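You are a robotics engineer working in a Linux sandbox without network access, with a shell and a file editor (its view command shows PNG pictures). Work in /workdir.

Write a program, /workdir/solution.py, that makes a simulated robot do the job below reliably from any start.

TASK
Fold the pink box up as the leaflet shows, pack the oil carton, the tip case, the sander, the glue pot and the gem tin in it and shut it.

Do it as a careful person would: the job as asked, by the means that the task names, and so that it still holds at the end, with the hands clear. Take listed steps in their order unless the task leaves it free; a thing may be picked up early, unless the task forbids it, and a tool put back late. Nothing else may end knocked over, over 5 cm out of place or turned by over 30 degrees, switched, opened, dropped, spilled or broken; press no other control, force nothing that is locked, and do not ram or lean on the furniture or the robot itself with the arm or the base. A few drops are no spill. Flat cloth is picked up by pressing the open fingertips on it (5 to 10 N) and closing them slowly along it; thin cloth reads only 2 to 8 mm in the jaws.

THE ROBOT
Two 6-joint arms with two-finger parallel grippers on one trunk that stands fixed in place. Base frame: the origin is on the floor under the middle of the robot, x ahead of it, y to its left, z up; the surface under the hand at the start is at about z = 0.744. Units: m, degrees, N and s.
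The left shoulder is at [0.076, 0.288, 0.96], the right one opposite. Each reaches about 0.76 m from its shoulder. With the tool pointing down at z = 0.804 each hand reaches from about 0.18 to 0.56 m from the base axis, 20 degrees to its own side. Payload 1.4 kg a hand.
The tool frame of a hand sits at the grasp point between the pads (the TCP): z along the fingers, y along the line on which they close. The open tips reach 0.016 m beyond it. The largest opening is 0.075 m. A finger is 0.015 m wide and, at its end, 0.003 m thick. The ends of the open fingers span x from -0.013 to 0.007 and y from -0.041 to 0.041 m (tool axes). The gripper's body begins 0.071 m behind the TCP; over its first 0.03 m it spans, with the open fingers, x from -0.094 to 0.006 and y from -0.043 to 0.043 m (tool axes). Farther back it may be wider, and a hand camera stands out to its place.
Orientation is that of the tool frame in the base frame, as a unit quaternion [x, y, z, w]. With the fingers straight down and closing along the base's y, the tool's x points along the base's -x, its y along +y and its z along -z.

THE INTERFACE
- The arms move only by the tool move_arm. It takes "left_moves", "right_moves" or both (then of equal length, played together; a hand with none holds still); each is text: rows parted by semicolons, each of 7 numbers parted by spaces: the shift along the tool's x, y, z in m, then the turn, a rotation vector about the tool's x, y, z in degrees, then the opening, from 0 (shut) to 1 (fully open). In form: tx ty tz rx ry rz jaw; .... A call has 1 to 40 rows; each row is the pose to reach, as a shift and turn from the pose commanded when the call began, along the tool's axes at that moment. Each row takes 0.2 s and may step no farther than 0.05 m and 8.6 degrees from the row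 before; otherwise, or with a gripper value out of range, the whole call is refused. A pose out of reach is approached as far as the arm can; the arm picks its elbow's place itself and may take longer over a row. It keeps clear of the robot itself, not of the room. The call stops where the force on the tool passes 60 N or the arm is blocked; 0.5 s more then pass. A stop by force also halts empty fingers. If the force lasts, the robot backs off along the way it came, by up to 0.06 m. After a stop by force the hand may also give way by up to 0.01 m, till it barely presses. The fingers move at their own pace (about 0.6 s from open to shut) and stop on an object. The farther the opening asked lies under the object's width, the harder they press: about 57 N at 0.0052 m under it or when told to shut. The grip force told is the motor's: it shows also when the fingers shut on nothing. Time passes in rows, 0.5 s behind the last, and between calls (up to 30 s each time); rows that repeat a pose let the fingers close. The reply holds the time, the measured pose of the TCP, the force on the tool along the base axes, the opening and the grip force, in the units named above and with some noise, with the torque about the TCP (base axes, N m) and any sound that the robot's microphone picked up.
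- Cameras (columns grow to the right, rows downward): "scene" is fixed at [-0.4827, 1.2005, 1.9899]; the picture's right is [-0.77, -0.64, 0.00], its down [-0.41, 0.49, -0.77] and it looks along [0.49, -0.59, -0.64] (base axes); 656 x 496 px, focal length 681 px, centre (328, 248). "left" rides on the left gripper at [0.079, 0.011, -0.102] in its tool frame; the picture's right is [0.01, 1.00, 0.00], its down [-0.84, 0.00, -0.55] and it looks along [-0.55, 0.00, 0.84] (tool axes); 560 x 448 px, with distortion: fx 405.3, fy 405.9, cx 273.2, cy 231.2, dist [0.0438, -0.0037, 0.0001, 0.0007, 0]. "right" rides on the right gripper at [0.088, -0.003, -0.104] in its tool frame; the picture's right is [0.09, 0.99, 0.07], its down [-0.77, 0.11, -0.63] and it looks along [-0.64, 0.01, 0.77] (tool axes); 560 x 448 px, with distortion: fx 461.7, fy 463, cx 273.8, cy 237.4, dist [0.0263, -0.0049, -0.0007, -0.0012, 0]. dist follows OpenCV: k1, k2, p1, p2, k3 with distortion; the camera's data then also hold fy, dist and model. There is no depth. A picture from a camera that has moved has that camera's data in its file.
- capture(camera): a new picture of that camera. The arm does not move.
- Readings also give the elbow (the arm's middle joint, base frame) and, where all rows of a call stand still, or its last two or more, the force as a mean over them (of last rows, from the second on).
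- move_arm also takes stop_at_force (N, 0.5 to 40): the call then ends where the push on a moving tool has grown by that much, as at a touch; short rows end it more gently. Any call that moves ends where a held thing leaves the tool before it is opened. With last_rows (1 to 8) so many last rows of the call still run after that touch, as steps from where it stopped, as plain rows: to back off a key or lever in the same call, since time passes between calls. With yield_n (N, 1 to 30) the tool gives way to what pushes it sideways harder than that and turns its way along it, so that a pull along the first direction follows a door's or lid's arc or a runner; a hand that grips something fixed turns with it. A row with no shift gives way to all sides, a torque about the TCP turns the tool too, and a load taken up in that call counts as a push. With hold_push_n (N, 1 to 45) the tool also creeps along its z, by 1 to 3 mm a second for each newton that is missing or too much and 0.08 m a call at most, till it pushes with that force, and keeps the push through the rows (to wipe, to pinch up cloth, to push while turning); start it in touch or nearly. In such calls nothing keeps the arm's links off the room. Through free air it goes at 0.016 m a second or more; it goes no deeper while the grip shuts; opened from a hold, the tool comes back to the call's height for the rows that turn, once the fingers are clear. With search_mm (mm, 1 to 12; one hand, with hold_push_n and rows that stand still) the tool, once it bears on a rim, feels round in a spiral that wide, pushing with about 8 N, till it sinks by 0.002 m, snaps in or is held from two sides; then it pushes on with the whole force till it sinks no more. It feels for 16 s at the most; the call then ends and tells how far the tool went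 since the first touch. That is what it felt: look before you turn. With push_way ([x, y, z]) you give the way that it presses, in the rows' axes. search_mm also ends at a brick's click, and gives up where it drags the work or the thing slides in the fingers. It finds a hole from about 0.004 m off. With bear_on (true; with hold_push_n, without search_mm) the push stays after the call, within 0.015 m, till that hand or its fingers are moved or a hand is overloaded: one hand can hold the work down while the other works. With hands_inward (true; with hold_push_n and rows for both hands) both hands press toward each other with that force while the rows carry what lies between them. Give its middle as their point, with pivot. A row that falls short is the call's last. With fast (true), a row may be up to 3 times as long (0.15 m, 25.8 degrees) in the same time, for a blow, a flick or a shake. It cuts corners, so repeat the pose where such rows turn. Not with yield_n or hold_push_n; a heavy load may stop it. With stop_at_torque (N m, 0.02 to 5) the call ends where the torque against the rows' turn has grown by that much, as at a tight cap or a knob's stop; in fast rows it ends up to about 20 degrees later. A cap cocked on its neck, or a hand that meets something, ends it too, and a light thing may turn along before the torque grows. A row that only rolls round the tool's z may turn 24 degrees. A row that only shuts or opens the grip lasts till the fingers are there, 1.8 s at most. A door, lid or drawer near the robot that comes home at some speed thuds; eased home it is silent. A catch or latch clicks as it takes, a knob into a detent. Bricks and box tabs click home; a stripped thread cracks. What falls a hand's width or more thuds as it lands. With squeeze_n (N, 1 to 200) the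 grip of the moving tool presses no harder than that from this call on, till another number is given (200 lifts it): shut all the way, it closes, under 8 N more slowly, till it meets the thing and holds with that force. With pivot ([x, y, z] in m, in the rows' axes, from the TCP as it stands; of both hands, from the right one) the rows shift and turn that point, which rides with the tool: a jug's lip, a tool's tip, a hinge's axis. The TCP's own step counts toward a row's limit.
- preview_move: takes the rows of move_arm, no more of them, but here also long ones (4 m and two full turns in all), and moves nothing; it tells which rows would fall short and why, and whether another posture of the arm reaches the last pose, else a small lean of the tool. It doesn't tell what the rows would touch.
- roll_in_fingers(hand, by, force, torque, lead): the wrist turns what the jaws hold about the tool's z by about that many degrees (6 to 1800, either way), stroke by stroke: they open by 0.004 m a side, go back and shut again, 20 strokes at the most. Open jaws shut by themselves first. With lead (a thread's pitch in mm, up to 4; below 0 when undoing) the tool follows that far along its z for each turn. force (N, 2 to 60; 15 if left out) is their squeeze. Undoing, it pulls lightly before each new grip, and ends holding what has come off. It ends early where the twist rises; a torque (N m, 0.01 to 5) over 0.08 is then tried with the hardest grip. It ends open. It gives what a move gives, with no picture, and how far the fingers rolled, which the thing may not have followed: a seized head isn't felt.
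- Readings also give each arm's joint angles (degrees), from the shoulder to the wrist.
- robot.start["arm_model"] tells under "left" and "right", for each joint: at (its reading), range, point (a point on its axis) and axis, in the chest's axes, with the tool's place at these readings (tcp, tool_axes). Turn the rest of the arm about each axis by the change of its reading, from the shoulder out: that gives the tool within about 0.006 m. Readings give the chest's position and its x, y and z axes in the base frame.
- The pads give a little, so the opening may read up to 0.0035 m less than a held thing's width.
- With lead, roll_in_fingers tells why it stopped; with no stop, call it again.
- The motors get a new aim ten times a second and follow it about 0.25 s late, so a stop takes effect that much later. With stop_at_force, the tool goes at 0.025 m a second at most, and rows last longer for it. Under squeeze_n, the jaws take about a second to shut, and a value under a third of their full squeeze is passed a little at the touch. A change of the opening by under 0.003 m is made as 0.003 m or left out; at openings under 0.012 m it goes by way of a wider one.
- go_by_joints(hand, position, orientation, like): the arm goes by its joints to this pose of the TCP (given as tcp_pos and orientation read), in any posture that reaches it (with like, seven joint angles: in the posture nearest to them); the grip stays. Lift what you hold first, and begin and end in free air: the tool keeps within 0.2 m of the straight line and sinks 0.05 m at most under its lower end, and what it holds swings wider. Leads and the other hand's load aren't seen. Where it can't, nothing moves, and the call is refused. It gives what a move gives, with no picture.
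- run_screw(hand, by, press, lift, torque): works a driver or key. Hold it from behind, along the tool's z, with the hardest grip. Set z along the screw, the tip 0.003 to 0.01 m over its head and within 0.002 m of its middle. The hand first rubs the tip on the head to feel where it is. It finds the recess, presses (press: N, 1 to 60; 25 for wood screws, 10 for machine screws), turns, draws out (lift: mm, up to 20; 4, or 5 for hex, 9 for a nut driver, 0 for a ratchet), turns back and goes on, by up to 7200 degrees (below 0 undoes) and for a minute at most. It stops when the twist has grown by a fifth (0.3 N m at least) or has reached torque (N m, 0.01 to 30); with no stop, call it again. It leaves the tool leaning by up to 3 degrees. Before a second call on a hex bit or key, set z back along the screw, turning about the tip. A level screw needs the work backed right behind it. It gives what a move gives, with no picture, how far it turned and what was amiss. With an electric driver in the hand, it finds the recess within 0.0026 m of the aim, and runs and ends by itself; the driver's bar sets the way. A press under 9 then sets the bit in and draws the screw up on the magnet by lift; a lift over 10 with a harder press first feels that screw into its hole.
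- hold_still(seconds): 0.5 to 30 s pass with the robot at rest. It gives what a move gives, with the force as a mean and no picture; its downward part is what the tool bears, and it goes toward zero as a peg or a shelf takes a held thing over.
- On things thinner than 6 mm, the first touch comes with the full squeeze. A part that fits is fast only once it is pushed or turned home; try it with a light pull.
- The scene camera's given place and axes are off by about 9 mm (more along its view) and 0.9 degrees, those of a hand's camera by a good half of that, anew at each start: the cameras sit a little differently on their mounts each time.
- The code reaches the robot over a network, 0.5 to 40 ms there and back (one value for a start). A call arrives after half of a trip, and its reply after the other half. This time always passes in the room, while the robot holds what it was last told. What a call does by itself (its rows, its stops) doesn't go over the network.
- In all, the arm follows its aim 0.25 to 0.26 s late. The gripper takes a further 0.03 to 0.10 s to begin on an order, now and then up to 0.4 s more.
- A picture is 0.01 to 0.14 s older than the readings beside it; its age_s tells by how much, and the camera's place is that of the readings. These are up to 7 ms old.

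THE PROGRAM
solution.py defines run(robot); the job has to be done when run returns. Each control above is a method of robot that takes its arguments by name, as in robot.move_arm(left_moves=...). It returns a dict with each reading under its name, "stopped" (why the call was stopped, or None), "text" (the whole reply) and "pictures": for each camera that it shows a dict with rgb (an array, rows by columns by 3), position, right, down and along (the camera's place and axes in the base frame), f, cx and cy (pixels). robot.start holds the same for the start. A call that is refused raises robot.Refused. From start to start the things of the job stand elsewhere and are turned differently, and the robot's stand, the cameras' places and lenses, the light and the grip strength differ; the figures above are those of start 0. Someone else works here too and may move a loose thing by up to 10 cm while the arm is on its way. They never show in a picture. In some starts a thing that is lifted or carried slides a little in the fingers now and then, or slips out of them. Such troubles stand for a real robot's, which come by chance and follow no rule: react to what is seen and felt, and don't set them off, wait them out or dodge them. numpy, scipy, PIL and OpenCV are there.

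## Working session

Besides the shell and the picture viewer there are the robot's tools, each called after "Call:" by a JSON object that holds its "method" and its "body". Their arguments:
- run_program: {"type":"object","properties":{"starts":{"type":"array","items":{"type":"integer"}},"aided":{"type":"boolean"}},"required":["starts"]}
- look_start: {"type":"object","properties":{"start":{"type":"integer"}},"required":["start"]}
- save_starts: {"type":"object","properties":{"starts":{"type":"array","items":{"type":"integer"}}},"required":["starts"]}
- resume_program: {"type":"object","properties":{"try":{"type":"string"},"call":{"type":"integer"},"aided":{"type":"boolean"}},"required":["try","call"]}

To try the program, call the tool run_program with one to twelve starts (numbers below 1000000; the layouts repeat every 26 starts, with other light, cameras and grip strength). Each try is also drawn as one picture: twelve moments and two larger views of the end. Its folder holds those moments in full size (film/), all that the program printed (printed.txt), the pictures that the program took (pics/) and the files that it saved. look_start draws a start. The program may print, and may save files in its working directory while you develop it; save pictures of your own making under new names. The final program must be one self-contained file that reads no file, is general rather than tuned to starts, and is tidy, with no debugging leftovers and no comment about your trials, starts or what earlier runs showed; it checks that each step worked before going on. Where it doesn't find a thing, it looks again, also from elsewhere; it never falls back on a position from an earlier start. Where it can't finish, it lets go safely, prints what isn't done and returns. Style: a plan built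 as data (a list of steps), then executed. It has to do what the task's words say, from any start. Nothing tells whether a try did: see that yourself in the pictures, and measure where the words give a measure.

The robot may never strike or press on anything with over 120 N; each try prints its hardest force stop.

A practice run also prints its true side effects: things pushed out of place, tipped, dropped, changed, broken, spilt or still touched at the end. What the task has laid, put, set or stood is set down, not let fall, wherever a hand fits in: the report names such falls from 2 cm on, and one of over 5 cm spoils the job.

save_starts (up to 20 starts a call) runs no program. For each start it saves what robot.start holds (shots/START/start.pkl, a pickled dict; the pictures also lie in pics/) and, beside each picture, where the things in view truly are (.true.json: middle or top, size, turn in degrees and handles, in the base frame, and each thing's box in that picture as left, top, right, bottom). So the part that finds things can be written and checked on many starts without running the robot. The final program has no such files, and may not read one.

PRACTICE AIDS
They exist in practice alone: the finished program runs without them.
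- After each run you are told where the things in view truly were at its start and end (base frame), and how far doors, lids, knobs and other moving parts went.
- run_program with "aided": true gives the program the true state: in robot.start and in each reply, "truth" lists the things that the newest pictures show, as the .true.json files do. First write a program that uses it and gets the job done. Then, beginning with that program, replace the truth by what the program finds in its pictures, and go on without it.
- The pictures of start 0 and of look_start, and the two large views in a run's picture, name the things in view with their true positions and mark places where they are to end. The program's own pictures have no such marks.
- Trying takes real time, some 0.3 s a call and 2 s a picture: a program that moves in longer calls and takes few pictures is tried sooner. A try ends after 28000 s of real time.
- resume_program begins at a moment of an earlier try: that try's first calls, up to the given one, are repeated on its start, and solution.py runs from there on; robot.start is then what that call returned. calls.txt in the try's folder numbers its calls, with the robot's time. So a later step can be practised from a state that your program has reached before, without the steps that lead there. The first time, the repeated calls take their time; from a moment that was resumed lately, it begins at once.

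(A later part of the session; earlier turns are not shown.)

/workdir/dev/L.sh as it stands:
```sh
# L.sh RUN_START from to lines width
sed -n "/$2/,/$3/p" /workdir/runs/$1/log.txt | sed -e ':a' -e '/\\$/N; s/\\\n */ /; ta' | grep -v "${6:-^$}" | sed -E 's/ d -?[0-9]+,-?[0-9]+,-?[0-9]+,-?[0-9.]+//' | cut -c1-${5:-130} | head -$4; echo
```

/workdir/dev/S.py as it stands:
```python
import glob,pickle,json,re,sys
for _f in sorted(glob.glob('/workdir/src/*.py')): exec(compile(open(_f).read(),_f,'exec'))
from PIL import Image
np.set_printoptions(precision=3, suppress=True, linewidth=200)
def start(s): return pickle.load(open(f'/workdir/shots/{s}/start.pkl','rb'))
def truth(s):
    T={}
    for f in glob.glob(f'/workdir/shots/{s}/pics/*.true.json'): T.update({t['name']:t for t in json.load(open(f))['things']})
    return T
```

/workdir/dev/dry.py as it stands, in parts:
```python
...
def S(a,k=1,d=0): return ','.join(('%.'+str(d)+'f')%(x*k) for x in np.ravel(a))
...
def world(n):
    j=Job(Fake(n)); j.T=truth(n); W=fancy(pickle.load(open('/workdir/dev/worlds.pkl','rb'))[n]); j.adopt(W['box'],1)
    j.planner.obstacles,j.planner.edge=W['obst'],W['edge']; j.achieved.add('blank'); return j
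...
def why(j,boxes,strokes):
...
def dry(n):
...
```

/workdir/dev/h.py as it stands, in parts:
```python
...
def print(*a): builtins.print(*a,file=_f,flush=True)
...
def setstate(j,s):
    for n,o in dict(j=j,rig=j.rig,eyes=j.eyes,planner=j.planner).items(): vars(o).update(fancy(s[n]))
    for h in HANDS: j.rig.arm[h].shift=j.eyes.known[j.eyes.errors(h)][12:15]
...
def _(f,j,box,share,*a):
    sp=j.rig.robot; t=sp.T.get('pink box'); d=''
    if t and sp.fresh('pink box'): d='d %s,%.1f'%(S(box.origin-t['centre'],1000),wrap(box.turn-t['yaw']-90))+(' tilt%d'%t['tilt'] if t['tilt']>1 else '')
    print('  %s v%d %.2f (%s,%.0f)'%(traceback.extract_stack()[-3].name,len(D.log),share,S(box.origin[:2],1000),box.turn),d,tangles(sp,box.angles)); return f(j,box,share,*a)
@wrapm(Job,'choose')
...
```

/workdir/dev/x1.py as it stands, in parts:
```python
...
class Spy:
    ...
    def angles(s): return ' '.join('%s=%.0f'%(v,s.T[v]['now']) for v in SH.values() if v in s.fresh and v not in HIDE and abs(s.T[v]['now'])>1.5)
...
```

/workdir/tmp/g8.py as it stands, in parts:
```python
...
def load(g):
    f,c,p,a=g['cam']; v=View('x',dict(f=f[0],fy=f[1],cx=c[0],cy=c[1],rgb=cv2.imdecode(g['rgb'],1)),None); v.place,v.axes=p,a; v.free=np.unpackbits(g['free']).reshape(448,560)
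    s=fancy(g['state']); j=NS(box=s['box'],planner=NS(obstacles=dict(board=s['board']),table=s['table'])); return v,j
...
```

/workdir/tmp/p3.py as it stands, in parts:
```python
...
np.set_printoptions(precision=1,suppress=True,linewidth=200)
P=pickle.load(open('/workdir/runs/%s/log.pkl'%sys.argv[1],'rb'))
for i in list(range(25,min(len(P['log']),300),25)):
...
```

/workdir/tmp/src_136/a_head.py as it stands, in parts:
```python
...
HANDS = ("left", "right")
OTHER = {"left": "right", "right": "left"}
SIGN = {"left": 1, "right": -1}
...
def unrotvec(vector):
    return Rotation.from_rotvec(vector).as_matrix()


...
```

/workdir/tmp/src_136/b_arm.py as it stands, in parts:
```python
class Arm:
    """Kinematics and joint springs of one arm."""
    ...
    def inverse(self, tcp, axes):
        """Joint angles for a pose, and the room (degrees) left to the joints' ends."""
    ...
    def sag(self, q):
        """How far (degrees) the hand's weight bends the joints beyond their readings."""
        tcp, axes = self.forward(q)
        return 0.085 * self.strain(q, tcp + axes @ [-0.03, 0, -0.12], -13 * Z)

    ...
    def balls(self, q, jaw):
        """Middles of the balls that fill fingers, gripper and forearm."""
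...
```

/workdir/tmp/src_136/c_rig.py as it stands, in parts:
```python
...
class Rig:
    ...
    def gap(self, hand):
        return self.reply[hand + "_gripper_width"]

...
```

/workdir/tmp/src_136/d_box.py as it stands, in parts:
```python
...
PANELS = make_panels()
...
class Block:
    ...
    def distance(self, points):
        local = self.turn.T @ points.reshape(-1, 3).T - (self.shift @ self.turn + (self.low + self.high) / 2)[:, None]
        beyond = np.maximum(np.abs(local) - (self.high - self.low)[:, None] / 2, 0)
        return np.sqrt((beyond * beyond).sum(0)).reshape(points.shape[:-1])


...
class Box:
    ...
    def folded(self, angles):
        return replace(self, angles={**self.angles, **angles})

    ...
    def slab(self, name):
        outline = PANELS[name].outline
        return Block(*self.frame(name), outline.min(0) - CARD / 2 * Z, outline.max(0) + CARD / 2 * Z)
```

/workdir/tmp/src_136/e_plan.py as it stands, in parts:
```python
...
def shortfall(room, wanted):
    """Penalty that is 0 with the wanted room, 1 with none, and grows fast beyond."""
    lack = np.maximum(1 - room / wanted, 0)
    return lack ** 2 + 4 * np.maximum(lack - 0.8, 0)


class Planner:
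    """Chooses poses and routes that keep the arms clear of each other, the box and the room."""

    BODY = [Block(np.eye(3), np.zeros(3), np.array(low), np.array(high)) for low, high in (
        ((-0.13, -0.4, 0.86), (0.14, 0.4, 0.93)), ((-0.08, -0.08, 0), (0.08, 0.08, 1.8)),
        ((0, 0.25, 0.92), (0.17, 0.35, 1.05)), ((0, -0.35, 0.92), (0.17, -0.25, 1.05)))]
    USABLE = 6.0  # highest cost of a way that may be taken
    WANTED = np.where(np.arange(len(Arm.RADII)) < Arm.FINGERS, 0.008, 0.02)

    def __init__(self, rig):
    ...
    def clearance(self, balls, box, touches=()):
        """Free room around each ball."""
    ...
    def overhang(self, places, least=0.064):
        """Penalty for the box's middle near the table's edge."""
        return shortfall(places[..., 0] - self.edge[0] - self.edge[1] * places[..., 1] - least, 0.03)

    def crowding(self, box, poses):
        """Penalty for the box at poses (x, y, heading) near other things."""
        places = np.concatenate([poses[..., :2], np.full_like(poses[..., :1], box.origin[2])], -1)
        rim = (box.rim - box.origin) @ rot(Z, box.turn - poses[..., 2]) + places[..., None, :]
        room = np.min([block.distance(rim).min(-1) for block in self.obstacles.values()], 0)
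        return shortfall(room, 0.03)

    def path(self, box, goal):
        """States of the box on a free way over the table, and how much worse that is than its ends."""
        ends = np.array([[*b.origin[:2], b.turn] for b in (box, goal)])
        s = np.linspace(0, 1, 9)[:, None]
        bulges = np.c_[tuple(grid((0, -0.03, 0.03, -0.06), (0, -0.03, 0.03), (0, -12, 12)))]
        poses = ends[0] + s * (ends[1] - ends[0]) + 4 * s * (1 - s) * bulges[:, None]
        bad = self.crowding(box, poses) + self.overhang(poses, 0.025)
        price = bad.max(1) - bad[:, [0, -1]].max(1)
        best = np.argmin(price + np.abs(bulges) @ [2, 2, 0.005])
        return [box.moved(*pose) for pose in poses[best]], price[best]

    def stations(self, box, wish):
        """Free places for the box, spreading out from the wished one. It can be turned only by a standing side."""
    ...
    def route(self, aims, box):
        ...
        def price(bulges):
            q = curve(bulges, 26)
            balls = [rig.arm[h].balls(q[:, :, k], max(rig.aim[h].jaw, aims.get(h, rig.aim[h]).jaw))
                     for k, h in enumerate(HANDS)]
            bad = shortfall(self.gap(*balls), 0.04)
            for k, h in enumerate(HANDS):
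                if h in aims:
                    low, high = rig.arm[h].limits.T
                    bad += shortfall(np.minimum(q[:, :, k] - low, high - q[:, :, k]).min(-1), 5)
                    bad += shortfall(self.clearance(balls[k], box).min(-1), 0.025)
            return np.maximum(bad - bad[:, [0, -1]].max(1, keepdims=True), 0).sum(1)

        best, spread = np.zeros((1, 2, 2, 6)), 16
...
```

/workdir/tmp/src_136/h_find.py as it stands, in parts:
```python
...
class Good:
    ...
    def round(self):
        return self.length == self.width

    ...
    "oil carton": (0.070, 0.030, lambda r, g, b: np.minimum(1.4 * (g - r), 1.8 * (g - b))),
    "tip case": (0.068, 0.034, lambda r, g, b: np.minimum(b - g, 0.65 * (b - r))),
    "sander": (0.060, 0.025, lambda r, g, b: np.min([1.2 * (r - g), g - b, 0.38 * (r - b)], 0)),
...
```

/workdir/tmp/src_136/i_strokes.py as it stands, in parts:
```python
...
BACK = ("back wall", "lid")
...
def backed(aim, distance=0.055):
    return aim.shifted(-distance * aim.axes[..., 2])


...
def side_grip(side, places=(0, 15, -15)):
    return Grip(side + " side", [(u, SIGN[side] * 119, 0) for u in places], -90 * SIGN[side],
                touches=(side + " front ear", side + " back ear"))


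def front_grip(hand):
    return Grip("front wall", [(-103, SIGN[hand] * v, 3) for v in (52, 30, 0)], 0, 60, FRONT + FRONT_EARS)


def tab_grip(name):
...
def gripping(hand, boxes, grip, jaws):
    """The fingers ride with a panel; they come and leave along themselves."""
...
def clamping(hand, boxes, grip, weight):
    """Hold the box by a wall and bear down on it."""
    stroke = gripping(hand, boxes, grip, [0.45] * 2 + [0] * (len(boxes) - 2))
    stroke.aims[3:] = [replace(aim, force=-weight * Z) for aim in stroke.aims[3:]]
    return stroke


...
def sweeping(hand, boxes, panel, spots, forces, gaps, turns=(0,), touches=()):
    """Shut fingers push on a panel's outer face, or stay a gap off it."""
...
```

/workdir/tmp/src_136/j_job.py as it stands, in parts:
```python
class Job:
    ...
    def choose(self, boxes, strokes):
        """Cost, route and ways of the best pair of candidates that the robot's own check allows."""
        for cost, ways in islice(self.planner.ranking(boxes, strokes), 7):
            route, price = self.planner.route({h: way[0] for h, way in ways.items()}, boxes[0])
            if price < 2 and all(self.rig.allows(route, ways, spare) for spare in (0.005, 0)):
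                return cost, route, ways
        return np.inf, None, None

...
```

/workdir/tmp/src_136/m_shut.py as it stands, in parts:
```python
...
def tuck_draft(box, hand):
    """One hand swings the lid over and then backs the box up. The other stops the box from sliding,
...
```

```bash
cd /workdir && sed -n '/^def raise_back/,/^def crease_lid/p' src/k_fold.py; sed -n '40,70p' dev/dry.py | cut -c1-220; for d in runs/13[56]_*; do echo -n "${d:5} "; bash dev/L.sh ${d:5} '== lid' '== end' 8 200 | grep -v "^==\|^ >" | sed -E 's/look v[0-9]+ //; s/ +/ /g; s/(-,)+/-,/g; s/the //; s/on something, up to//' | tr '\n' ' ' | cut -c1-200; echo; done; python3 dev/V.py 136_start75 3 0.7 247:253
```

```text
def raise_back(job):
    """Lift the tray to get fingertips under a wing, and carry the back wall and the lid up on them."""
    def draft(box, hand):
        lifted = replace(box, origin=box.origin + 0.07 * Z)
        states = [(18, 0), (18, 0), (35, 10), (60, 10), (88, 12), (91, 25), (91, 38), (75, 35), (50, 25), (50, 25)]
        boxes = [box] * 4 + [lifted] * 3 + [box.folded({"back wall": wall, "lid": lid}) for wall, lid in states]
        hold = clamping(OTHER[hand], boxes, front_grip(OTHER[hand]), 12)
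        hold.aims[4:8] = [aim.shifted(0) for aim in hold.aims[4:8]]
        stroke = sweeping(hand, [lifted] * 4 + boxes[4:], hand + " wing", [(u, SIGN[hand] * 100, 0) for u in (230, 200)],
                          [0] * 7 + [1, 2, 4, 2, 2, 4, 3, 0, 0, 0], [0.035] * 6 + [0.03] + [0] * 10)
        for k in (0, 1, 2, 3, 4, -1):
            stroke.aims[k] = backed(stroke.aims[k], 0.07)
        return boxes, [stroke, hold]

    with job.holding(draft, (0.35, 0.1, 0)) as (hand, way, hold):
        job.rig.move({hand: way[4:14], OTHER[hand]: hold[4:14]}, rows=4)
        job.rig.wait(4)
        job.rig.move({hand: way[14:]}, rows=4)
    job.box = job.box.folded({"back wall": 46, "lid": 22})


def crease_lid(job):
        print('   ',h,'z',S(ways[h][1].axes[:,2],1,1),'x',S(ways[h][1].axes[:,0],1,1),'room %.0f J%d @%d'%(o[i,0],o[i,1],i),'clear %.0f ball%d @%d'%(o[k,2],o[k,3],k),'body %.0f @%d'%(o[m,4],m))
    if len(B)>1: g=P.gap(*map(np.array,B.values())); print('    gap %.0f @%d'%(g.min()*1000,g.argmin()))
    return ways
def dry(n):
    j=world(n); t=time.time(); OUT.clear()
    for step in [s for s in PLAN[1:] if s.subject not in GOODS]:
        OUT.append('|'+''.join(w[0] for w in step.subject.upper().split()))
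        try:
            for _ in range(4 if 'side' in step.subject else 1): step.attempt(j,step.subject)
        except Failed as e: OUT.append('FAIL'); j.box=j.box.folded({'back wall':49,'lid':44} if step.subject=='back wall' else dict.fromkeys(FRONT if step.subject=='front wall' else [step.subject],88))
        j.achieved.add(step.subject)
    print(n,*OUT,'n%d cpu%.0f t%.0f mb%d'%(j.planner.n,time.time()-t,j.rig.reply['t'],__import__('resource').getrusage(0).ru_maxrss/1000),flush=True)
if __name__=='__main__' and sys.argv[0].endswith('dry.py'):
    import multiprocessing as mp; mp.Pool(2).map(dry,list(map(int,sys.argv[1:])),1)
135_start26  shift to 360,100 70  0.86 (358,100,69) LBE=94/93 RW=93/93  .stand right -,0.6,0.1,0.3,-,0.2,0.1,-,0.6,-,0.6 rej0 5s  0.87 (358,100,69) LBE=95/89 BW=88/87 LID=91/92 FL=88/87  

135_start29  shift to 360,120 70  0.80 (362,116,69) BW=43/? LID=40/39 LW=98/93 RW=97/97 FL=68/65  .stand right -,0.3,0.5,0.5,-,0.2,0.1,-,0.5,-,0.5 rej0 5s  0.89 (362,109,70) LBE=100/89 BW=86/87 LID=93/92 LW=103/9

135_start31  shift to 360,100 70  0.87 (361,100,69) LBE=92/92 RBE=92/? RW=93/94  .stand right -,0.2,0.7,0.5,-,0.2,0.1,-,0.2,-,0.2 rej0 4s  0.93 (362,99,69) LBE=99/89 BW=87/87 LID=92/91 FL=88/88  

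135_start37  shift to 360,140 80  0.84 (360,141,80) LBE=90/92 LID=36/39 FL=68/66  .stand right -,0.5,3.5,0.4,-,0.2,0.1,-,0.5,-,0.5 rej0 4s  0.94 (359,132,80) LBE=101/89 BW=89/87 LID=91/93 FL=88/86  

135_start41  shift to 360,100 70  0.88 (361,99,69) LID=44/46  .stand right -,0.3,0.4,0.4,-,0.1,0.0,-,0.5,-,0.5 rej0 5s  0.92 (357,93,70) BW=88/87 LID=92/92 FL=88/88  

135_start48  

135_start54  shift to 360,120 70  0.89 (360,117,70)   .stand right -,0.6,0.2,0.4,-,0.2,0.1,-,0.5,-,0.5 rej0 4s  0.92 (358,114,70) LBE=98/89 BW=84/87 LID=96/93 FL=88/86  

135_start56  shift to 360,140 80  0.95 (359,142,80) BW=33/? LW=95/94 FL=63/66  .stand right -,0.6,4.3,0.2,-,0.1,-,0.6,-,0.6 rej2 5s  0.93 (356,131,80) LBE=99/89 BW=88/87 LID=92/93 FL=88/86  

135_start64  shift to 400,100 70  0.92 (399,102,70)   .stand right -,0.6,0.1,0.4,1.3,0.2,0.1,-,0.6,-,0.6 rej0 6s  0.91 (399,98,71) LBE=100/89 BW=88/87 LID=93/92 FL=88/87  

135_start69  shift to 360,100 70  0.80 (360,95,69) RW=92/94 FL=69/66  .stand right -,0.5,0.5,0.5,-,0.2,0.0,-,0.5,-,0.5 rej0 4s  0.91 (358,88,69) LBE=101/89 BW=88/87 LID=92/92 LW=96/91 FL=88/87  

136_start52  shift to 360,100 70  0.84 (364,97,69) LBE=93/92 RW=97/98 FL=66/66  .stand right -,0.2,0.7,0.5,-,0.1,0.1,-,0.3,-,0.3 rej0 5s  0.89 (364,97,70) LBE=98/89 BW=88/87 LID=91/90 LW=102/92 FL=88/89  

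136_start59  shift to 360,100 70  0.84 (360,94,70) RW=93/94 FL=66/66  .stand right -,0.2,0.6,0.4,-,0.2,0.1,-,0.3,-,0.3 rej0 5s  0.88 (355,88,71) LBE=100/89 BW=88/87 LID=94/92 LW=99/94 FL=88/87  

136_start61  shift to 360,100 70  0.90 (357,104,70) LID=39/37  .stand right -,0.6,-,1.8,0.1,0.3,-,0.2,0.1,-,0.6,-,0.6 rej0 6s  0.94 (356,101,70) LBE=99/89 BW=89/87 LID=89/90 LW=98/93 FL=88/89  

136_start65  shift to 400,120 70  0.86 (399,119,70) BW=42/? RW=97/97 FL=65/66  .stand right -,0.2,0.3,0.5,-,0.3,0.1,-,0.1,-,0.1 rej0 5s  0.91 (401,115,69) LBE=99/90 BW=87/87 LID=92/91 LW=99/89 RW=97/94 FL=88/89  

136_start68  shift to 440,160 80  0.92 (441,161,80) RW=93/93  .stand right 3.2,-,1.2,-,1.0,-,0.3,0.5,-,0.1,-,1.0,-,1.0 rej0 7s  0.90 (441,160,80) LBE=96/89 BW=90/88 LID=90/95 FL=88/85  

136_start71  shift to 300,180 80  0.84 (301,186,80) BW=32/? LID=41/37 RW=93/94  .stand right -,0.9,-,0.9,-,0.4,-,0.4,0.2,-,0.8,-,0.8 rej4 9s  0.87 (303,183,80) LBE=83/89 BW=90/88 LID=90/94 FL=88/86  

136_start72  shift to 360,100 70  0.91 (358,97,70) LID=34/35  .stand right -,0.6,-,1.7,0.1,0.4,-,0.2,0.0,-,0.6,-,0.6 rej0 6s  0.92 (353,88,71) LBE=100/89 BW=87/87 LID=92/92 LW=98/91 FL=88/88  

136_start74  

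136_start75  shift to 360,160 80  0.84 (357,167,80)   .stand right -,2.8,-,5.2,-,- rej3 11s  !! 940 left forearm leant  8 N  !! 941 left forearm leant  8 N  0.77 (366,139,78) LBE=91/91 BW=3/? LID=19/13 LW=91/89 F

136_start76  shift to 400,100 70  0.85 (395,104,70)   .stand right -,0.6,0.1,0.3,-,0.2,0.1,-,0.5,-,0.5 rej1 5s  0.91 (394,102,70) LBE=100/89 BW=88/87 LID=92/94 LW=103/93 FL=88/86  
```

View /workdir/tmp/a.png

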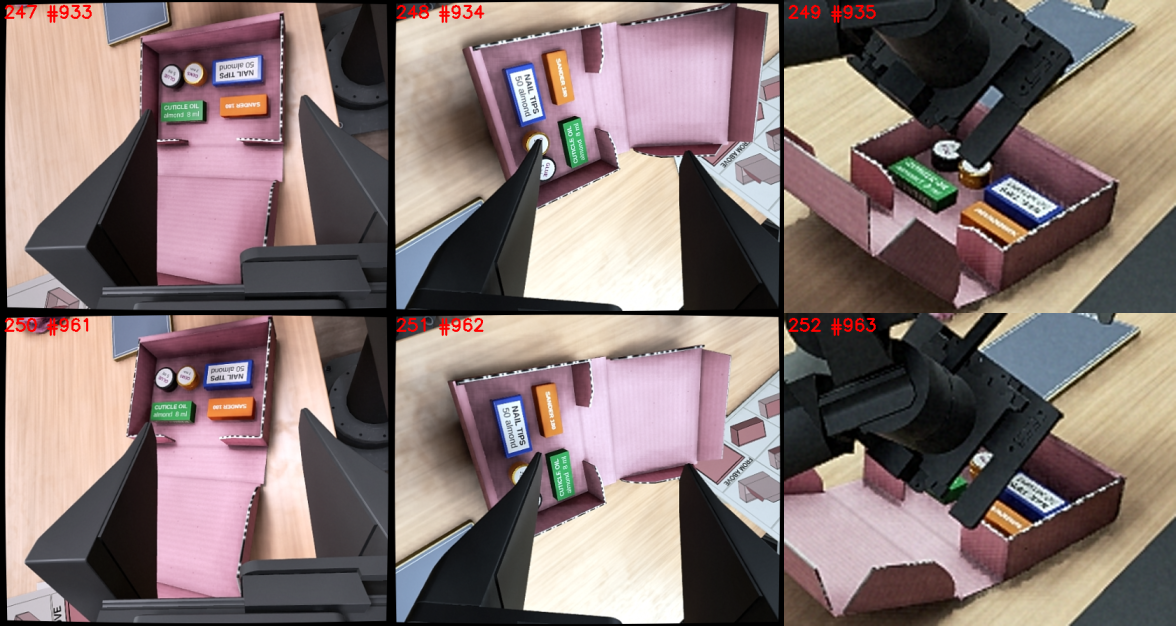

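```bash
cd /workdir; cat > tmp/p5.py <<'E'
exec(open('/workdir/dev/dry.py').read().split("if __name__")[0])
for f in sorted(glob.glob('/workdir/runs/13[56]_*')):
    P=pickle.load(open(f+'/log.pkl','rb')); o=[]
    for st in ('left wing','right wing','flap','oil carton','lid'):
        E=[e for e in P['log'] if e['step']==st]
        if E: a=E[0]['state']['j']['box'][2]['angles']; o.append('%.0f+%.0f'%(a['back wall'],a['lid']))
    print(f[-11:],*o)
P=pickle.load(open('/workdir/runs/136_start75/log.pkl','rb'))
j=world(23); setstate(j,P['states'][935]); print(j.box.origin,j.box.turn,{k:round(v) for k,v in j.box.angles.items() if k in BACK+('flap',)})
for bw,lid in ((None,None),(30,38),(38,38),(48,42)):
    b=j.box if bw is None else j.box.folded({'back wall':bw,'lid':lid})
    boxes,strokes=tuck_draft(b,'right')
    try: why(j,boxes,strokes)
    except StopIteration: print('none')
E
python3 tmp/p5.py
```

```text
135_start26 49+38 49+38 50+38 39+36 37+38
135_start29 50+37 48+40 50+38 46+40 48+37
135_start31 50+45 49+44 54+41 43+44 43+44
135_start37 48+40 48+40 52+36 39+40 39+40
135_start41 48+51 48+46 51+43 38+48 37+48
135_start48
135_start54 49+40 50+39 52+37 43+40 41+40
135_start56 48+36 48+36 51+34 38+38 35+36
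135_start64 47+45 50+41 51+41 39+43 38+42
135_start69 48+44 50+42 51+41 41+44 41+40
136_start52 50+43 50+43 52+41 42+44 41+46
136_start59 50+46 49+46 52+44 42+46 42+45
136_start61 49+38 49+38 52+36 30+37 28+39
136_start65 48+50 49+47 52+46 44+49 44+50
136_start68 46+33 49+31 50+29 39+32 33+35
136_start71 48+38 48+39 49+38 37+39 37+35
136_start72 47+37 50+34 51+34 35+36 32+34
136_start74 50+42 50+42 52+39 25+39
136_start75 48+37 49+37 50+36 18+31 12+38
136_start76 46+40 52+36 51+37 37+41 36+39
[0.357 0.167 0.744] 80.20306698126153 {'back wall': 12, 'lid': 37, 'flap': 50}
cost 3.19
    right z 0.3,0.6,-0.7 x -1.0,0.3,-0.1 room 13 J0 @20 clear 9 ball9 @6 body 49 @0
    left z 0.4,-0.9,-0.3 x -0.9,-0.4,-0.1 room 15 J5 @2 clear -2 ball38 @0 body 39 @11
    gap 36 @9
cost 0.89
    right z 0.3,0.6,-0.7 x -1.0,0.3,-0.1 room 13 J0 @20 clear 9 ball9 @6 body 49 @0
    left z 0.1,-0.8,-0.5 x -1.0,-0.0,-0.1 room 21 J4 @0 clear 6 ball26 @2 body 59 @11
    gap 39 @10
cost 0.81
    right z 0.3,0.6,-0.7 x -1.0,0.3,-0.1 room 13 J0 @20 clear 9 ball9 @6 body 49 @0
    left z -0.1,-0.7,-0.7 x -1.0,0.2,-0.0 room 11 J4 @0 clear 7 ball26 @2 body 79 @0
    gap 39 @10
cost 0.39
    right z 0.3,0.6,-0.7 x -1.0,0.3,-0.1 room 13 J0 @20 clear 9 ball9 @6 body 49 @0
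    left z -0.1,-0.7,-0.7 x -1.0,0.2,-0.0 room 17 J4 @0 clear 19 ball26 @2 body 79 @0
    gap 39 @10
```

```bash
cd /workdir && sed -n '/^def roll_tab/,/^def crimp_tab/p' src/k_fold.py; sed -n '/^class Grip/,/^def pinning/p' src/i_strokes.py | head -90; sed -n '/^def sweeping/,/^def /p' src/i_strokes.py; for r in 136_start75 136_start74 136_start61 136_start65; do bash dev/L.sh $r '== flap' '== oil' 8 150 | sed -n '3,8p'; done
```

```text
def roll_tab(job, name, peak, station, leans=(0, 0)):
    """Take a tab by its faces and turn it about its crease; the lid may lean at the peak and at the end."""
    now, rest = job.box.angles[name], 83 if name in SIDES else 0.58 * peak + 2
    angles = [now] * 2 + [*np.linspace(now, peak, 5), (peak + rest) / 2] + [rest] * 3
    leans = [0, 0, *np.linspace(0, leans[0], 5), np.mean(leans)] + [leans[1]] * 3

    def draft(box, hand):
        boxes = swung(box, name, angles, leans)
        return boxes, [gripping(hand, boxes, tab_grip(name), [0.45] * 2 + [0] * 7 + [0.4] * 2),
                       pinning(OTHER[hand], box, len(boxes), 15, MIDDLE)]

    with job.holding(draft, station) as (hand, way, _):
        job.rig.move({hand: way[:3]}, rows=4)
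        job.expect(hand, 0.001, 0.0035, "the fingers missed the " + name)
        job.rig.move({hand: way[3:7]}, 0.06, 4)
        job.rig.wait(peak / 16)
        job.rig.move({hand: way[7:]}, rows=3)
    job.box = job.box.folded({name: rest})


def crimp_tab(job, name, draft, seconds, station):
class Grip:
    """Places (flat coordinates, mm) at which to take a panel by its faces, and the fingers' headings in it."""

    panel: str
    spots: list
    way: float
    spread: float = 40
    touches: tuple = ()

    def candidates(self):
        spot, turn, flip = grid(range(len(self.spots)), np.arange(-self.spread, self.spread + 1, 10), (1, -1))
        z, y = rot(Z, self.way + turn) @ X, np.outer(flip, Z)
        return np.array(self.spots)[spot] / 1000, np.stack([np.cross(y, z), y, z], -1), (turn / 80) ** 2 + 0.03 * spot


def side_grip(side, places=(0, 15, -15)):
    return Grip(side + " side", [(u, SIGN[side] * 119, 0) for u in places], -90 * SIGN[side],
                touches=(side + " front ear", side + " back ear"))


def front_grip(hand):
    return Grip("front wall", [(-103, SIGN[hand] * v, 3) for v in (52, 30, 0)], 0, 60, FRONT + FRONT_EARS)


def tab_grip(name):
    if name == "flap":
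        return Grip(name, [(281, v, 0) for v in (0, 30, -30, 55, -55)], 180, 70, ("lid",))
    sign = SIGN[name.split()[0]]
    if name in SIDES:
        return side_grip(name.split()[0])
    if "wing" in name:
        return Grip(name, [(230, sign * 117, 0)], -140 * sign, 50, ("lid",))
    return Grip(name, [(114 * PANELS[name].way[0], sign * 124, 0)], -90 * sign)


def gripping(hand, boxes, grip, jaws):
    """The fingers ride with a panel; they come and leave along themselves."""
    flat, local, cost = grip.candidates()
    aims = [Aim(box.place(grip.panel, flat), box.frame(grip.panel)[0] @ local, jaw) for box, jaw in zip(boxes, jaws)]
    for end in (0, -1):
        aims[end] = backed(aims[end]) if aims[end].jaw else aims[end]
    return Stroke(hand, aims, cost, (grip.panel, *grip.touches))


def clamping(hand, boxes, grip, weight):
    """Hold the box by a wall and bear down on it."""
    stroke = gripping(hand, boxes, grip, [0.45] * 2 + [0] * (len(boxes) - 2))
    stroke.aims[3:] = [replace(aim, force=-weight * Z) for aim in stroke.aims[3:]]
    return stroke


def pinning(hand, box, count, weight, spots, panel="floor"):
def sweeping(hand, boxes, panel, spots, forces, gaps, turns=(0,), touches=()):
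    """Shut fingers push on a panel's outer face, or stay a gap off it."""
    spot, lean, yaw, turn = grid(range(len(spots)), range(len(LEANS)), range(-180, 180, 20), turns)
    flat, outline, (x, z, radius) = np.array(spots)[spot] / 1000, PANELS[panel].outline, Arm.FINGER.T
    balls = np.vstack([np.c_[x, side * (radius - 0.001), z] for side in (1, -1)]) - TIP
    aims, worst = [], 0
    for share, box, force, gap in zip(np.linspace(0, 1, len(boxes)), boxes, forces, gaps):
        frame, axes = box.frame(panel)[0], leaning(lean, yaw + share * turn)
        local = balls @ np.swapaxes(axes, 1, 2) @ frame + flat[:, None]
        over = ((local > outline.min(0) - 0.002) & (local < outline.max(0) + 0.002))[..., :2].all(-1)
        off = np.where(over, local[..., 2] + np.tile(radius, 2), 0).max(1) + CARD / 2
        aims.append(Aim(box.place(panel, flat - np.outer(off + gap, Z)), axes, 0, force * frame[:, 2]))
        worst = np.maximum(worst, off)
    return Stroke(hand, aims, (worst / 0.04) ** 2 + abs(turn) / 600 + 0.03 * spot, (panel, *touches))


def crimping(hand, boxes, grip, rows, outward=0):
  shift to 380,200 -20
  look v181 0.82 (376,201,-20) BW=52/48 LID=34/39 LW=96/94
  .stand right -,1.3,1.7,-,-,-,1.3,-,-,0.6,0.2,0.4,-,0.3,0.0,-,0.6,-,0.6 rej0 11s
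  glance v184 0.80 (376,202,-19) LBE=97/94
  look v187 0.83 (386,199,-16) LBE=91/94 BW=18/? LID=31/35 FL=54/54
== oil carton #704 t957 cpu121
  .stand right -,0.8 rej0 1s
  glance v199 0.87 (380,202,-10) LBE=98/95 BW=53/49 LID=39/43 RW=100/95
  look v202 0.88 (381,202,-10) LBE=93/? BW=25/? LID=39/40 RW=97/95 FL=61/63
== oil carton #806 t1119 cpu128

  .stand right -,0.6 rej0 1s
  glance v181 0.78 (358,102,-21) RW=99/95
  !! 668 stopped in row 9 (left hand): the arm was blocked (arm near the other arm); the commanded pose is now the meas
flap: stopped in row 9 (left hand): the arm was blocked (arm near the other arm); the commanded pose is now the measured one
  glance v184 0.81 (358,102,-21) BW=40/39 LID=39/39 FL=66/65
  look v187 0.78 (359,102,-21) RBE=92/92
  .stand right -,0.9 rej0 2s
  glance v199 0.77 (405,138,-23) RW=94/97
  look v202 0.81 (407,138,-23) BW=44/? LID=49/50 RW=97/97 FL=68/66
== oil carton #784 t1064 cpu130
```

```bash
cd /workdir && sed -n '/^def swung/,/^def /p' src/k_fold.py; cat > tmp/p6.py <<'E'
exec(open('/workdir/dev/dry.py').read().split("if __name__")[0])
def mk(which):
    def draft(box,hand):
        boxes=[box]*3+[box.folded({"back wall":a}) for a in (45,70,90,50,50,50)]
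        side=hand if which==0 else OTHER[hand]
        return boxes,[gripping(hand,boxes,tab_grip(side+" wing"),[0.6]*2+[0]*5+[0.4]*2),clamping(OTHER[hand],boxes,front_grip(OTHER[hand]),8)]
    return draft
def one(a):
    run,st=a
    P=pickle.load(open('/workdir/runs/%s/log.pkl'%run,'rb')); j=world(int(run[9:])%26)
    setstate(j,[e for e in P['log'] if e['step']==st][0]['state']); j.planner.shunned=[]; o=[]
    for ang in ((20,35),(8,14)):
        b0=j.box.folded(dict(zip(BACK,ang)))
        for b in [b0]+[next(j.planner.stations(b0,w)) for w in ((0.37,0.11,70),(0.4,0.1,30),(0.37,0.1,0))]:
            o.append('(%s,%.0f) '%(S(b.origin[:2],100),b.turn)+'/'.join(','.join('%.1f'%j.choose(*mk(w)(b,h))[0] for h in HANDS) for w in (0,1)).replace('inf','-'))
        o.append('\n   ')
    print(run,*o,flush=True)
import multiprocessing as mp; mp.Pool(2).map(one,[('136_start75','lid'),('136_start74','tip case'),('136_start61','lid'),('136_start71','lid'),('136_start68','lid'),('136_start52','lid')],1)
E
python3 tmp/p6.py
```

```text
def swung(box, name, angles, leans):
    """States of the box with a tab at these angles, and the lid leaning forward by so much more."""
    return [box.folded({name: angle}).nudged([0, 0, 0, 0.65 * lean, 0.35 * lean], BACK) for angle, lean in zip(angles, leans)]


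def roll_tab(job, name, peak, station, leans=(0, 0)):
136_start75 (36,16,80) -,-/-,- (36,16,80) -,-/-,- (38,16,20) -,-/-,- (36,16,10) -,-/-,- 
    (36,16,80) -,-/-,- (36,16,80) -,-/-,- (38,16,20) -,-/-,- (36,16,10) -,-/-,- 
   
136_start74 (38,20,30) -,-/-,- (38,18,80) -,-/-,- (40,20,20) -,-/-,- (38,18,0) -,-/-,- 
    (38,20,30) -,-/-,- (38,18,80) -,-/-,- (40,20,20) -,-/-,- (38,18,0) -,-/-,- 
   
136_start61 (36,10,70) -,-/-,- (36,10,70) -,-/-,- (40,10,30) 4.5,-/-,- (36,10,0) -,-/-,- 
    (36,10,70) -,-/-,- (36,10,70) -,-/-,- (40,10,30) -,-/-,- (36,10,0) -,-/-,- 
   
136_start71 (30,18,80) -,-/-,- (36,18,70) -,-/-,- (42,16,40) 5.0,-/-,- (36,20,0) -,-/-,- 
    (30,18,80) -,-/-,- (38,16,70) -,-/-,- (42,16,40) -,-/-,- (36,20,0) -,-/-,- 
   
136_start68 (44,16,80) -,-/-,- (38,18,70) -,-/-,- (40,18,20) -,-/-,- (38,18,0) -,-/-,- 
    (44,16,80) -,-/-,- (38,18,70) -,-/-,- (40,18,20) -,-/-,- (38,18,0) -,-/-,- 
   
136_start52 (36,10,70) -,-/-,- (36,10,70) -,-/-,- (40,10,30) 5.8,-/-,- (36,10,0) -,-/-,- 
    (36,10,70) -,-/-,- (36,6,70) -,-/-,- (40,10,30) -,-/-,- (36,10,0) -,-/-,- 
   
```

```bash
cd /workdir && python3 - <<'E'
s=open('tmp/p6.py').read()
a=s.index('def mk('); b=s.index('def one(')
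s=s[:a]+'''def mk(which):
    def draft(box,hand):
        wall,lid=(box.angles[n] for n in BACK)
        boxes=[box]*4+[box.folded({"back wall":a,"lid":lid+b}) for a,b in ((wall+20,10),(65,15),(90,20),(70,10),(50,0),(50,0))]
        stroke=sweeping(hand,boxes,"lid",[(u,SIGN[hand]*v,0) for u in (250,225,200) for v in (70,)],[0,0,0,1,2,3,4,2,0,0],[0.02]*3+[0]*5+[0.015]*2,(0,) if which==0 else (-40,0,40))
        for k in (0,1,-1): stroke.aims[k]=backed(stroke.aims[k],0.06)
        return boxes,[stroke,clamping(OTHER[hand],boxes,front_grip(OTHER[hand]),12)]
    return draft
'''+s[b:]
open('tmp/p6.py','w').write(s)
E
python3 tmp/p6.py; sed -n '/^PANELS/,/^def lineage/p' src/d_box.py | head -30; sed -n '/^def make_panels/,/^PANELS/p' src/d_box.py | head -40
```

```text
136_start75 (36,16,80) 5.6,-/5.6,- (36,16,80) 5.6,-/5.6,- (38,16,20) 5.8,-/5.8,- (36,16,10) -,4.8/-,4.8 
    (36,16,80) 3.1,-/3.1,- (36,16,80) 3.1,-/3.1,- (38,16,20) -,-/-,- (36,16,10) -,-/-,- 
   
136_start74 (38,20,30) 4.3,-/4.3,- (38,18,80) 5.8,-/5.8,- (40,20,20) -,-/-,- (38,18,0) -,4.6/-,4.6 
    (38,20,30) 1.9,-/1.9,- (38,18,80) 2.3,-/2.3,- (40,20,20) 2.2,-/2.2,- (38,18,0) 3.5,5.7/3.0,5.5 
   
136_start61 (36,10,70) 4.1,-/4.1,- (36,10,70) 4.1,-/4.1,- (40,10,30) 4.0,-/4.0,- (36,10,0) 5.9,4.5/5.9,4.5 
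    (36,10,70) 1.9,-/1.9,- (36,10,70) 1.9,-/1.9,- (40,10,30) 3.0,-/3.0,- (36,10,0) 3.6,3.5/3.1,3.0 
   
136_start71 (30,18,80) 4.9,-/4.9,- (36,18,70) 5.1,-/5.1,- (42,16,40) -,-/-,- (36,20,0) -,4.5/-,4.5 
    (30,18,80) 3.6,-/3.6,- (38,16,70) 2.1,-/2.1,- (42,16,40) -,-/-,- (36,20,0) -,3.2/-,2.7 
   
136_start68 (44,16,80) -,-/-,- (38,18,70) 5.1,-/5.1,- (40,18,20) 5.5,-/5.5,- (38,18,0) -,5.0/-,4.9 
    (44,16,80) 1.6,-/1.6,- (38,18,70) 2.3,-/2.3,- (40,18,20) 2.1,-/2.1,- (38,18,0) 3.5,5.1/3.0,4.3 
   
136_start52 (36,10,70) 3.2,-/3.2,- (36,10,70) 3.2,-/3.2,- (40,10,30) -,-/-,- (36,10,0) -,4.6/-,4.6 
    (36,10,70) 1.9,-/1.9,- (36,6,70) 1.8,-/1.7,- (40,10,30) -,-/-,- (36,10,0) -,3.6/-,3.1 
   
PANELS = make_panels()
CUTS = {name: cut_edges(name) for name in PANELS}
CARD = 0.003


@dataclass
class Block:
    """A cuboid, given by a frame and two opposite corners in it."""

    turn: np.ndarray
    shift: np.ndarray
    low: np.ndarray
    high: np.ndarray

    def distance(self, points):
        local = self.turn.T @ points.reshape(-1, 3).T - (self.shift @ self.turn + (self.low + self.high) / 2)[:, None]
        beyond = np.maximum(np.abs(local) - (self.high - self.low)[:, None] / 2, 0)
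        return np.sqrt((beyond * beyond).sum(0)).reshape(points.shape[:-1])


@dataclass
class Box:
    """Where the box lies (middle of its floor, heading of the lid) and how far each crease is folded."""

    origin: np.ndarray
    turn: float
    angles: dict = field(default_factory=lambda: dict.fromkeys(PANELS, 0.0))

    def folded(self, angles):
        return replace(self, angles={**self.angles, **angles})
def make_panels():
    """The blank's panels: parent, a point of the crease, the way out from it, and the outline.

    Flat coordinates: u toward the lid, v to the left, from the middle of the floor."""
    across = {
        "floor": (None, 0, 1, [(76.7, 96.5), (-76.5, 96.5)]),
        "front wall": ("floor", -76.5, -1, [(-76.5, 96.5), (-124.5, 96.5)]),
        "wall top": ("front wall", -124.5, -1, [(-124.5, 94.5), (-131.2, 94.5)]),
        "inner wall": ("wall top", -131.2, -1, [(-131.2, 94), (-179, 92), (-179, 70), (-182, 68),
                                                (-182, 39), (-179, 37)]),
        "back wall": ("floor", 76.7, 1, [(125, 96.5), (76.7, 96.5)]),
        "lid": ("back wall", 125, 1, [(268, 93), (125, 93)]),
        "flap": ("lid", 268, 1, [(306, 75.5), (268, 86)]),
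    }
    panels = {name: (parent, u * X, way * X, half + mirrored(half))
              for name, (parent, u, way, half) in across.items()}
    paired = {
        "side": ("floor", 96.5 * Y, Y, [(73.3, 96.5), (73.3, 145), (-73.3, 145), (-73.3, 96.5)]),
        "front ear": ("side", -73.3 * X, -X, [(-73.3, 99.5), (-73.3, 143), (-116, 143), (-134, 133), (-134, 99.5)]),
        "back ear": ("side", 73.3 * X, X, [(128, 99.5), (128, 132.5), (110, 143), (73.3, 143), (73.3, 99.5)]),
        "wing": ("lid", 93 * Y, Y, [(260, 93), (244, 131.5), (174, 131.5), (150, 119.5), (135, 107), (130, 93)]),
    }
    for hand, sign in SIGN.items():
        flip = np.array([1, sign, 1])
        for name, (parent, crease, way, outline) in paired.items():
            panels[f"{hand} {name}"] = (f"{hand} {parent}" if parent in paired else parent, crease * flip,
                                        way * flip, outline if sign > 0 else mirrored(outline))
    return {name: Panel(parent, crease / 1000, way, np.pad(outline, ((0, 0), (0, 1))) / 1000)
            for name, (parent, crease, way, outline) in panels.items()}


@dataclass
class Panel:
    parent: str
    crease: np.ndarray
    way: np.ndarray
    outline: np.ndarray

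    @cached_property
    def hinge(self):
```

```bash
cd /workdir && ls runs/136_start75/film | tr '\n' ' '; cat > tmp/p7.py <<'E'
exec(open('/workdir/dev/dry.py').read().split("if __name__")[0])
P=pickle.load(open('/workdir/runs/136_start75/log.pkl','rb'))
j=world(23); setstate(j,P['states'][935]); st=P['log'][250]['state']; print(st['j']['begun'])
sent,kw,t=[p for p in P['previews']][-1]
arm=j.rig.arm['left']
for sent,kw,t in P['previews']:
    v=np.array([r.split() for r in kw['left_moves'].split(';')],float); o,A=sent['left']
    q=arm.inverse(o+v[:,:3]@A.T+arm.shift,A@unrotvec(np.radians(v[:,3:6])))[0]; q=q+arm.sag(q)+j.rig.offset['left']
    if len(q)>=23 and abs(q[-23]-st['j']['begun'][0][1]).max()<1: Q=q
for k,q in enumerate(Q[:-16]):
    b=arm.balls(q,0); B={**j.planner.obstacles,**{n:j.box.slab(n) for n in PANELS}}
    d=sorted((round(1000*(x:=bl.distance(b)-Arm.RADII).min()),n,int(x.argmin())) for n,bl in B.items())
    print(k-len(Q)+23,q.round(),d[:2])
print({k:(v.shift,v.low,v.high) for k,v in j.planner.obstacles.items()})
E
python3 tmp/p7.py | cut -c1-420
```

```text
00_0s.png 01_269s.png 02_592s.png 03_739s.png 04_961s.png 05_1072s.png 06_1153s.png 07_1355s.png 08_1398s.png 09_1431s.png 10_1458s.png 11_1484s.png [('left', array([-34.195,   6.844, 124.433,  76.41 ,  44.054,  33.875])), ('right', array([42.608, 31.973, 76.822, 48.372, 58.759, 69.068]))]Traceback (most recent call last):
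  File "/workdir/tmp/p7.py", line 10, in <module>
    for k,q in enumerate(Q[:-16]):
                         ^
NameError: name 'Q' is not defined. Did you mean: 'q'?
```

```bash
cd /workdir && python3 - <<'E'
s=open('tmp/p7.py').read()
s=s.replace("if len(q)>=23 and abs(q[-23]-st['j']['begun'][0][1]).max()<1: Q=q","if len(q)>=23 and np.allclose(sent['left'][0],j.rig.sent['left'][0]) and 'short' not in t: Q=q; print(len(q),end=' ')").replace("print(st['j']['begun'])","")
open('tmp/p7.py','w').write(s)
E
python3 tmp/p7.py | cut -c1-520
```

```text
40 40 40 40 -17 [-27.  -1. 123.  73.  47.  46.] [(64, 'flap', 12), (75, 'left wing', 12)]
-16 [-27.   1. 122.  73.  46.  44.] [(60, 'flap', 12), (72, 'left wing', 12)]
-15 [-27.   4. 121.  73.  45.  40.] [(53, 'flap', 31), (67, 'left wing', 31)]
-14 [-28.   7. 120.  72.  44.  35.] [(41, 'flap', 31), (59, 'left wing', 31)]
-13 [-29.  12. 117.  71.  42.  28.] [(28, 'flap', 31), (52, 'left wing', 31)]
-12 [-30.  17. 115.  71.  39.  21.] [(14, 'flap', 31), (49, 'left wing', 31)]
-11 [-31.  23. 112.  70.  37.  13.] [(5, 'flap', 31), (36, 'lid', 31)]
-10 [-32.  29. 110.  69.  35.   4.] [(-3, 'flap', 11), (25, 'lid', 31)]
-9 [-33.  35. 107.  68.  32.  -4.] [(-11, 'flap', 27), (16, 'lid', 29)]
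-8 [-34.  41. 104.  67.  30. -13.] [(-9, 'flap', 23), (2, 'lid', 8)]
-7 [-35.  46. 102.  66.  27. -21.] [(-11, 'lid', 9), (-9, 'flap', 9)]
-6 [-36.  52.  99.  65.  25. -28.] [(-8, 'lid', 19), (-3, 'flap', 22)]
-5 [-37.  56.  97.  65.  23. -35.] [(0, 'lid', 13), (4, 'flap', 26)]
-4 [-38.  60.  95.  64.  21. -40.] [(15, 'lid', 13), (17, 'flap', 26)]
-3 [-38.  63.  94.  64.  20. -44.] [(25, 'lid', 13), (29, 'flap', 26)]
-2 [-39.  64.  93.  63.  20. -46.] [(32, 'lid', 13), (37, 'flap', 26)]
-1 [-39.  65.  93.  63.  19. -47.] [(33, 'lid', 13), (38, 'flap', 26)]
0 [-39.  65.  93.  63.  19. -47.] [(33, 'lid', 13), (38, 'flap', 26)]
1 [-36.  59. 103.  51.  18. -39.] [(8, 'lid', 13), (25, 'flap', 26)]
2 [-34.  57. 107.  45.  17. -34.] [(-3, 'lid', 13), (21, 'flap', 28)]
3 [-15.  17. 136.  13.  47.   7.] [(5, 'flap', 33), (7, 'lid', 31)]
4 [-11.  16. 139.   9.  49.  11.] [(21, 'lid', 31), (22, 'flap', 33)]
5 [ -8.  17. 142.   5.  52.  14.] [(17, 'left back ear', 2), (22, 'flap', 38)]
6 [  3.  12. 147.  -6.  57.  28.] [(39, 'left back ear', 27), (54, 'left side', 27)]
{'board': (array([ 0.47 , -0.112,  0.74 ]), array([-0.151, -0.061, -0.   ]), array([0.151, 0.061, 0.007])), 'leaflet': (array([0.516, 0.584, 0.74 ]), array([ 0.  , -0.21,  0.  ]), array([0.01, 0.21, 0.3 ])), "leaflet's foot": (array([0.516, 0.584, 0.74 ]), array([ 0.  , -0.21,  0.  ]), array([0.195, 0.21 , 0.01 ])), 'towel': (array([ 0.787, -0.334,  0.741]), array([-0.123, -0.261, -0.   ]), array([0.123, 0.261, 0.03 ]))}
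```

```bash
cd /workdir; python3 - <<'E'
import sys; sys.path.insert(0,'dev'); from ed import *
sub('e','''            bad = shortfall(self.gap(*balls), 0.04)
            for k, h in enumerate(HANDS):
                if h in aims:
                    low, high = rig.arm[h].limits.T
                    bad += shortfall(np.minimum(q[:, :, k] - low, high - q[:, :, k]).min(-1), 5)
                    bad += shortfall(self.clearance(balls[k], box).min(-1), 0.025)
            return np.maximum(bad - bad[:, [0, -1]].max(1, keepdims=True), 0).sum(1)
''','''            bad, touching = shortfall(self.gap(*balls), 0.04), 0
            for k, h in enumerate(HANDS):
                if h in aims:
                    (low, high), room = rig.arm[h].limits.T, self.clearance(balls[k], box)
                    bad += shortfall(np.minimum(q[:, :, k] - low, high - q[:, :, k]).min(-1), 5)
                    bad += shortfall(room.min(-1), 0.025)
                    touching += beyond_ends(shortfall(room, 0.006)).max(-1)
            return (beyond_ends(bad) + touching).sum(1)
''')
sub('e','''class Planner:
''','''def beyond_ends(penalties):
    """By how much the penalties along each way exceed those at its two ends."""
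    return np.maximum(penalties - penalties[:, [0, -1]].max(1, keepdims=True), 0)


class Planner:
''')
sub('e','''        bad = self.crowding(box, poses) + self.overhang(poses, 0.025)
        price = bad.max(1) - bad[:, [0, -1]].max(1)
''','''        price = beyond_ends(self.crowding(box, poses) + self.overhang(poses, 0.025)).max(1)
''')
s=open('tmp/p6.py').read()
a=s.index('def mk('); b=s.index('def one(')
s=s[:a]+'''def mk(which):
    def draft(box,hand):
        wall,lid,flap=(box.angles[n] for n in BACK+('flap',))
        boxes=[box]*3+[box.folded({"back wall":a,"flap":flap-b}) for a,b in ((40,10),(62,20),(84,30),(42,0),(42,0),(42,0))]
        return boxes,[gripping(hand,boxes,tab_grip("flap"),[0.6]*2+[0]*5+[0.4]*2),clamping(OTHER[hand],boxes,front_grip(OTHER[hand]) if which==0 else side_grip(OTHER[hand],(0,15,-15,-30)),12)]
    return draft
'''+s[b:].replace("(0.4,0.1,30),(0.37,0.1,0)","(0.45,0.15,30),(0.4,0.1,0),(0.42,0.15,-30)")
open('tmp/p6.py','w').write(s)
E
python3 tmp/p6.py
```

```text
136_start75 (36,16,80) -,-/5.4,- (36,16,80) -,-/5.4,- (44,20,30) 0.8,-/4.5,- (40,16,0) 1.1,4.8/-,- (42,20,-20) 0.9,0.6/5.7,4.9 
    (36,16,80) 0.4,-/0.4,- (36,16,80) 0.4,-/0.4,- (44,18,20) -,-/-,- (40,16,0) -,-/-,- (42,20,-20) -,-/-,- 
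   
136_start74 (38,20,30) 1.2,-/-,- (38,18,80) -,-/-,- (44,20,30) 1.0,-/4.5,- (40,18,0) 1.2,1.0/-,- (42,22,-30) 0.6,3.5/-,- 
    (38,20,30) 0.4,-/0.6,- (38,18,80) 0.8,-/0.5,- (44,20,30) -,-/-,- (40,18,0) -,-/-,- (42,22,-20) -,4.3/-,4.5 
   
136_start61 (36,10,70) 4.8,-/4.6,- (36,10,70) 4.8,-/4.6,- (44,14,30) 0.8,-/4.4,- (40,10,0) 1.1,1.1/-,4.5 (42,14,-30) 0.5,1.1/-,5.0 
    (36,10,70) 0.4,-/0.6,- (36,10,70) 0.4,-/0.6,- (44,14,30) 0.6,-/0.8,- (40,10,0) -,-/-,- (42,14,-30) -,0.4/-,0.7 
   
136_start71 (30,18,80) -,-/-,- (36,18,70) -,-/5.2,- (44,14,30) 0.8,-/4.5,- (42,18,-10) 0.7,1.0/5.2,4.8 (42,18,-30) 0.4,1.4/-,5.5 
    (30,18,80) 2.6,-/1.5,- (38,16,70) 0.4,-/0.4,- (44,14,30) -,-/-,- (42,18,-10) -,-/-,- (42,18,-30) -,0.5/-,0.8 
   
136_start68 (44,16,80) -,-/-,- (38,18,70) -,-/4.8,- (46,20,30) 1.9,-/4.6,- (40,18,0) 1.3,1.3/-,- (42,20,-20) 0.4,1.8/5.6,5.1 
    (44,16,80) 1.1,-/4.5,- (38,18,70) 1.3,-/0.5,- (44,20,20) -,-/-,- (40,18,0) -,-/-,- (42,20,-20) -,5.2/-,5.4 
   
136_start52 (36,10,70) 2.7,-/4.7,- (36,10,70) 2.7,-/4.7,- (46,12,30) 0.6,-/4.6,- (40,10,0) 1.1,1.1/-,4.6 (42,14,-30) 0.5,0.8/-,4.9 
    (36,10,70) 0.2,-/0.5,- (36,6,70) 0.3,-/0.5,- (44,12,30) -,-/-,- (40,10,0) -,-/-,- (42,14,-30) -,0.5/-,0.8 
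   
```

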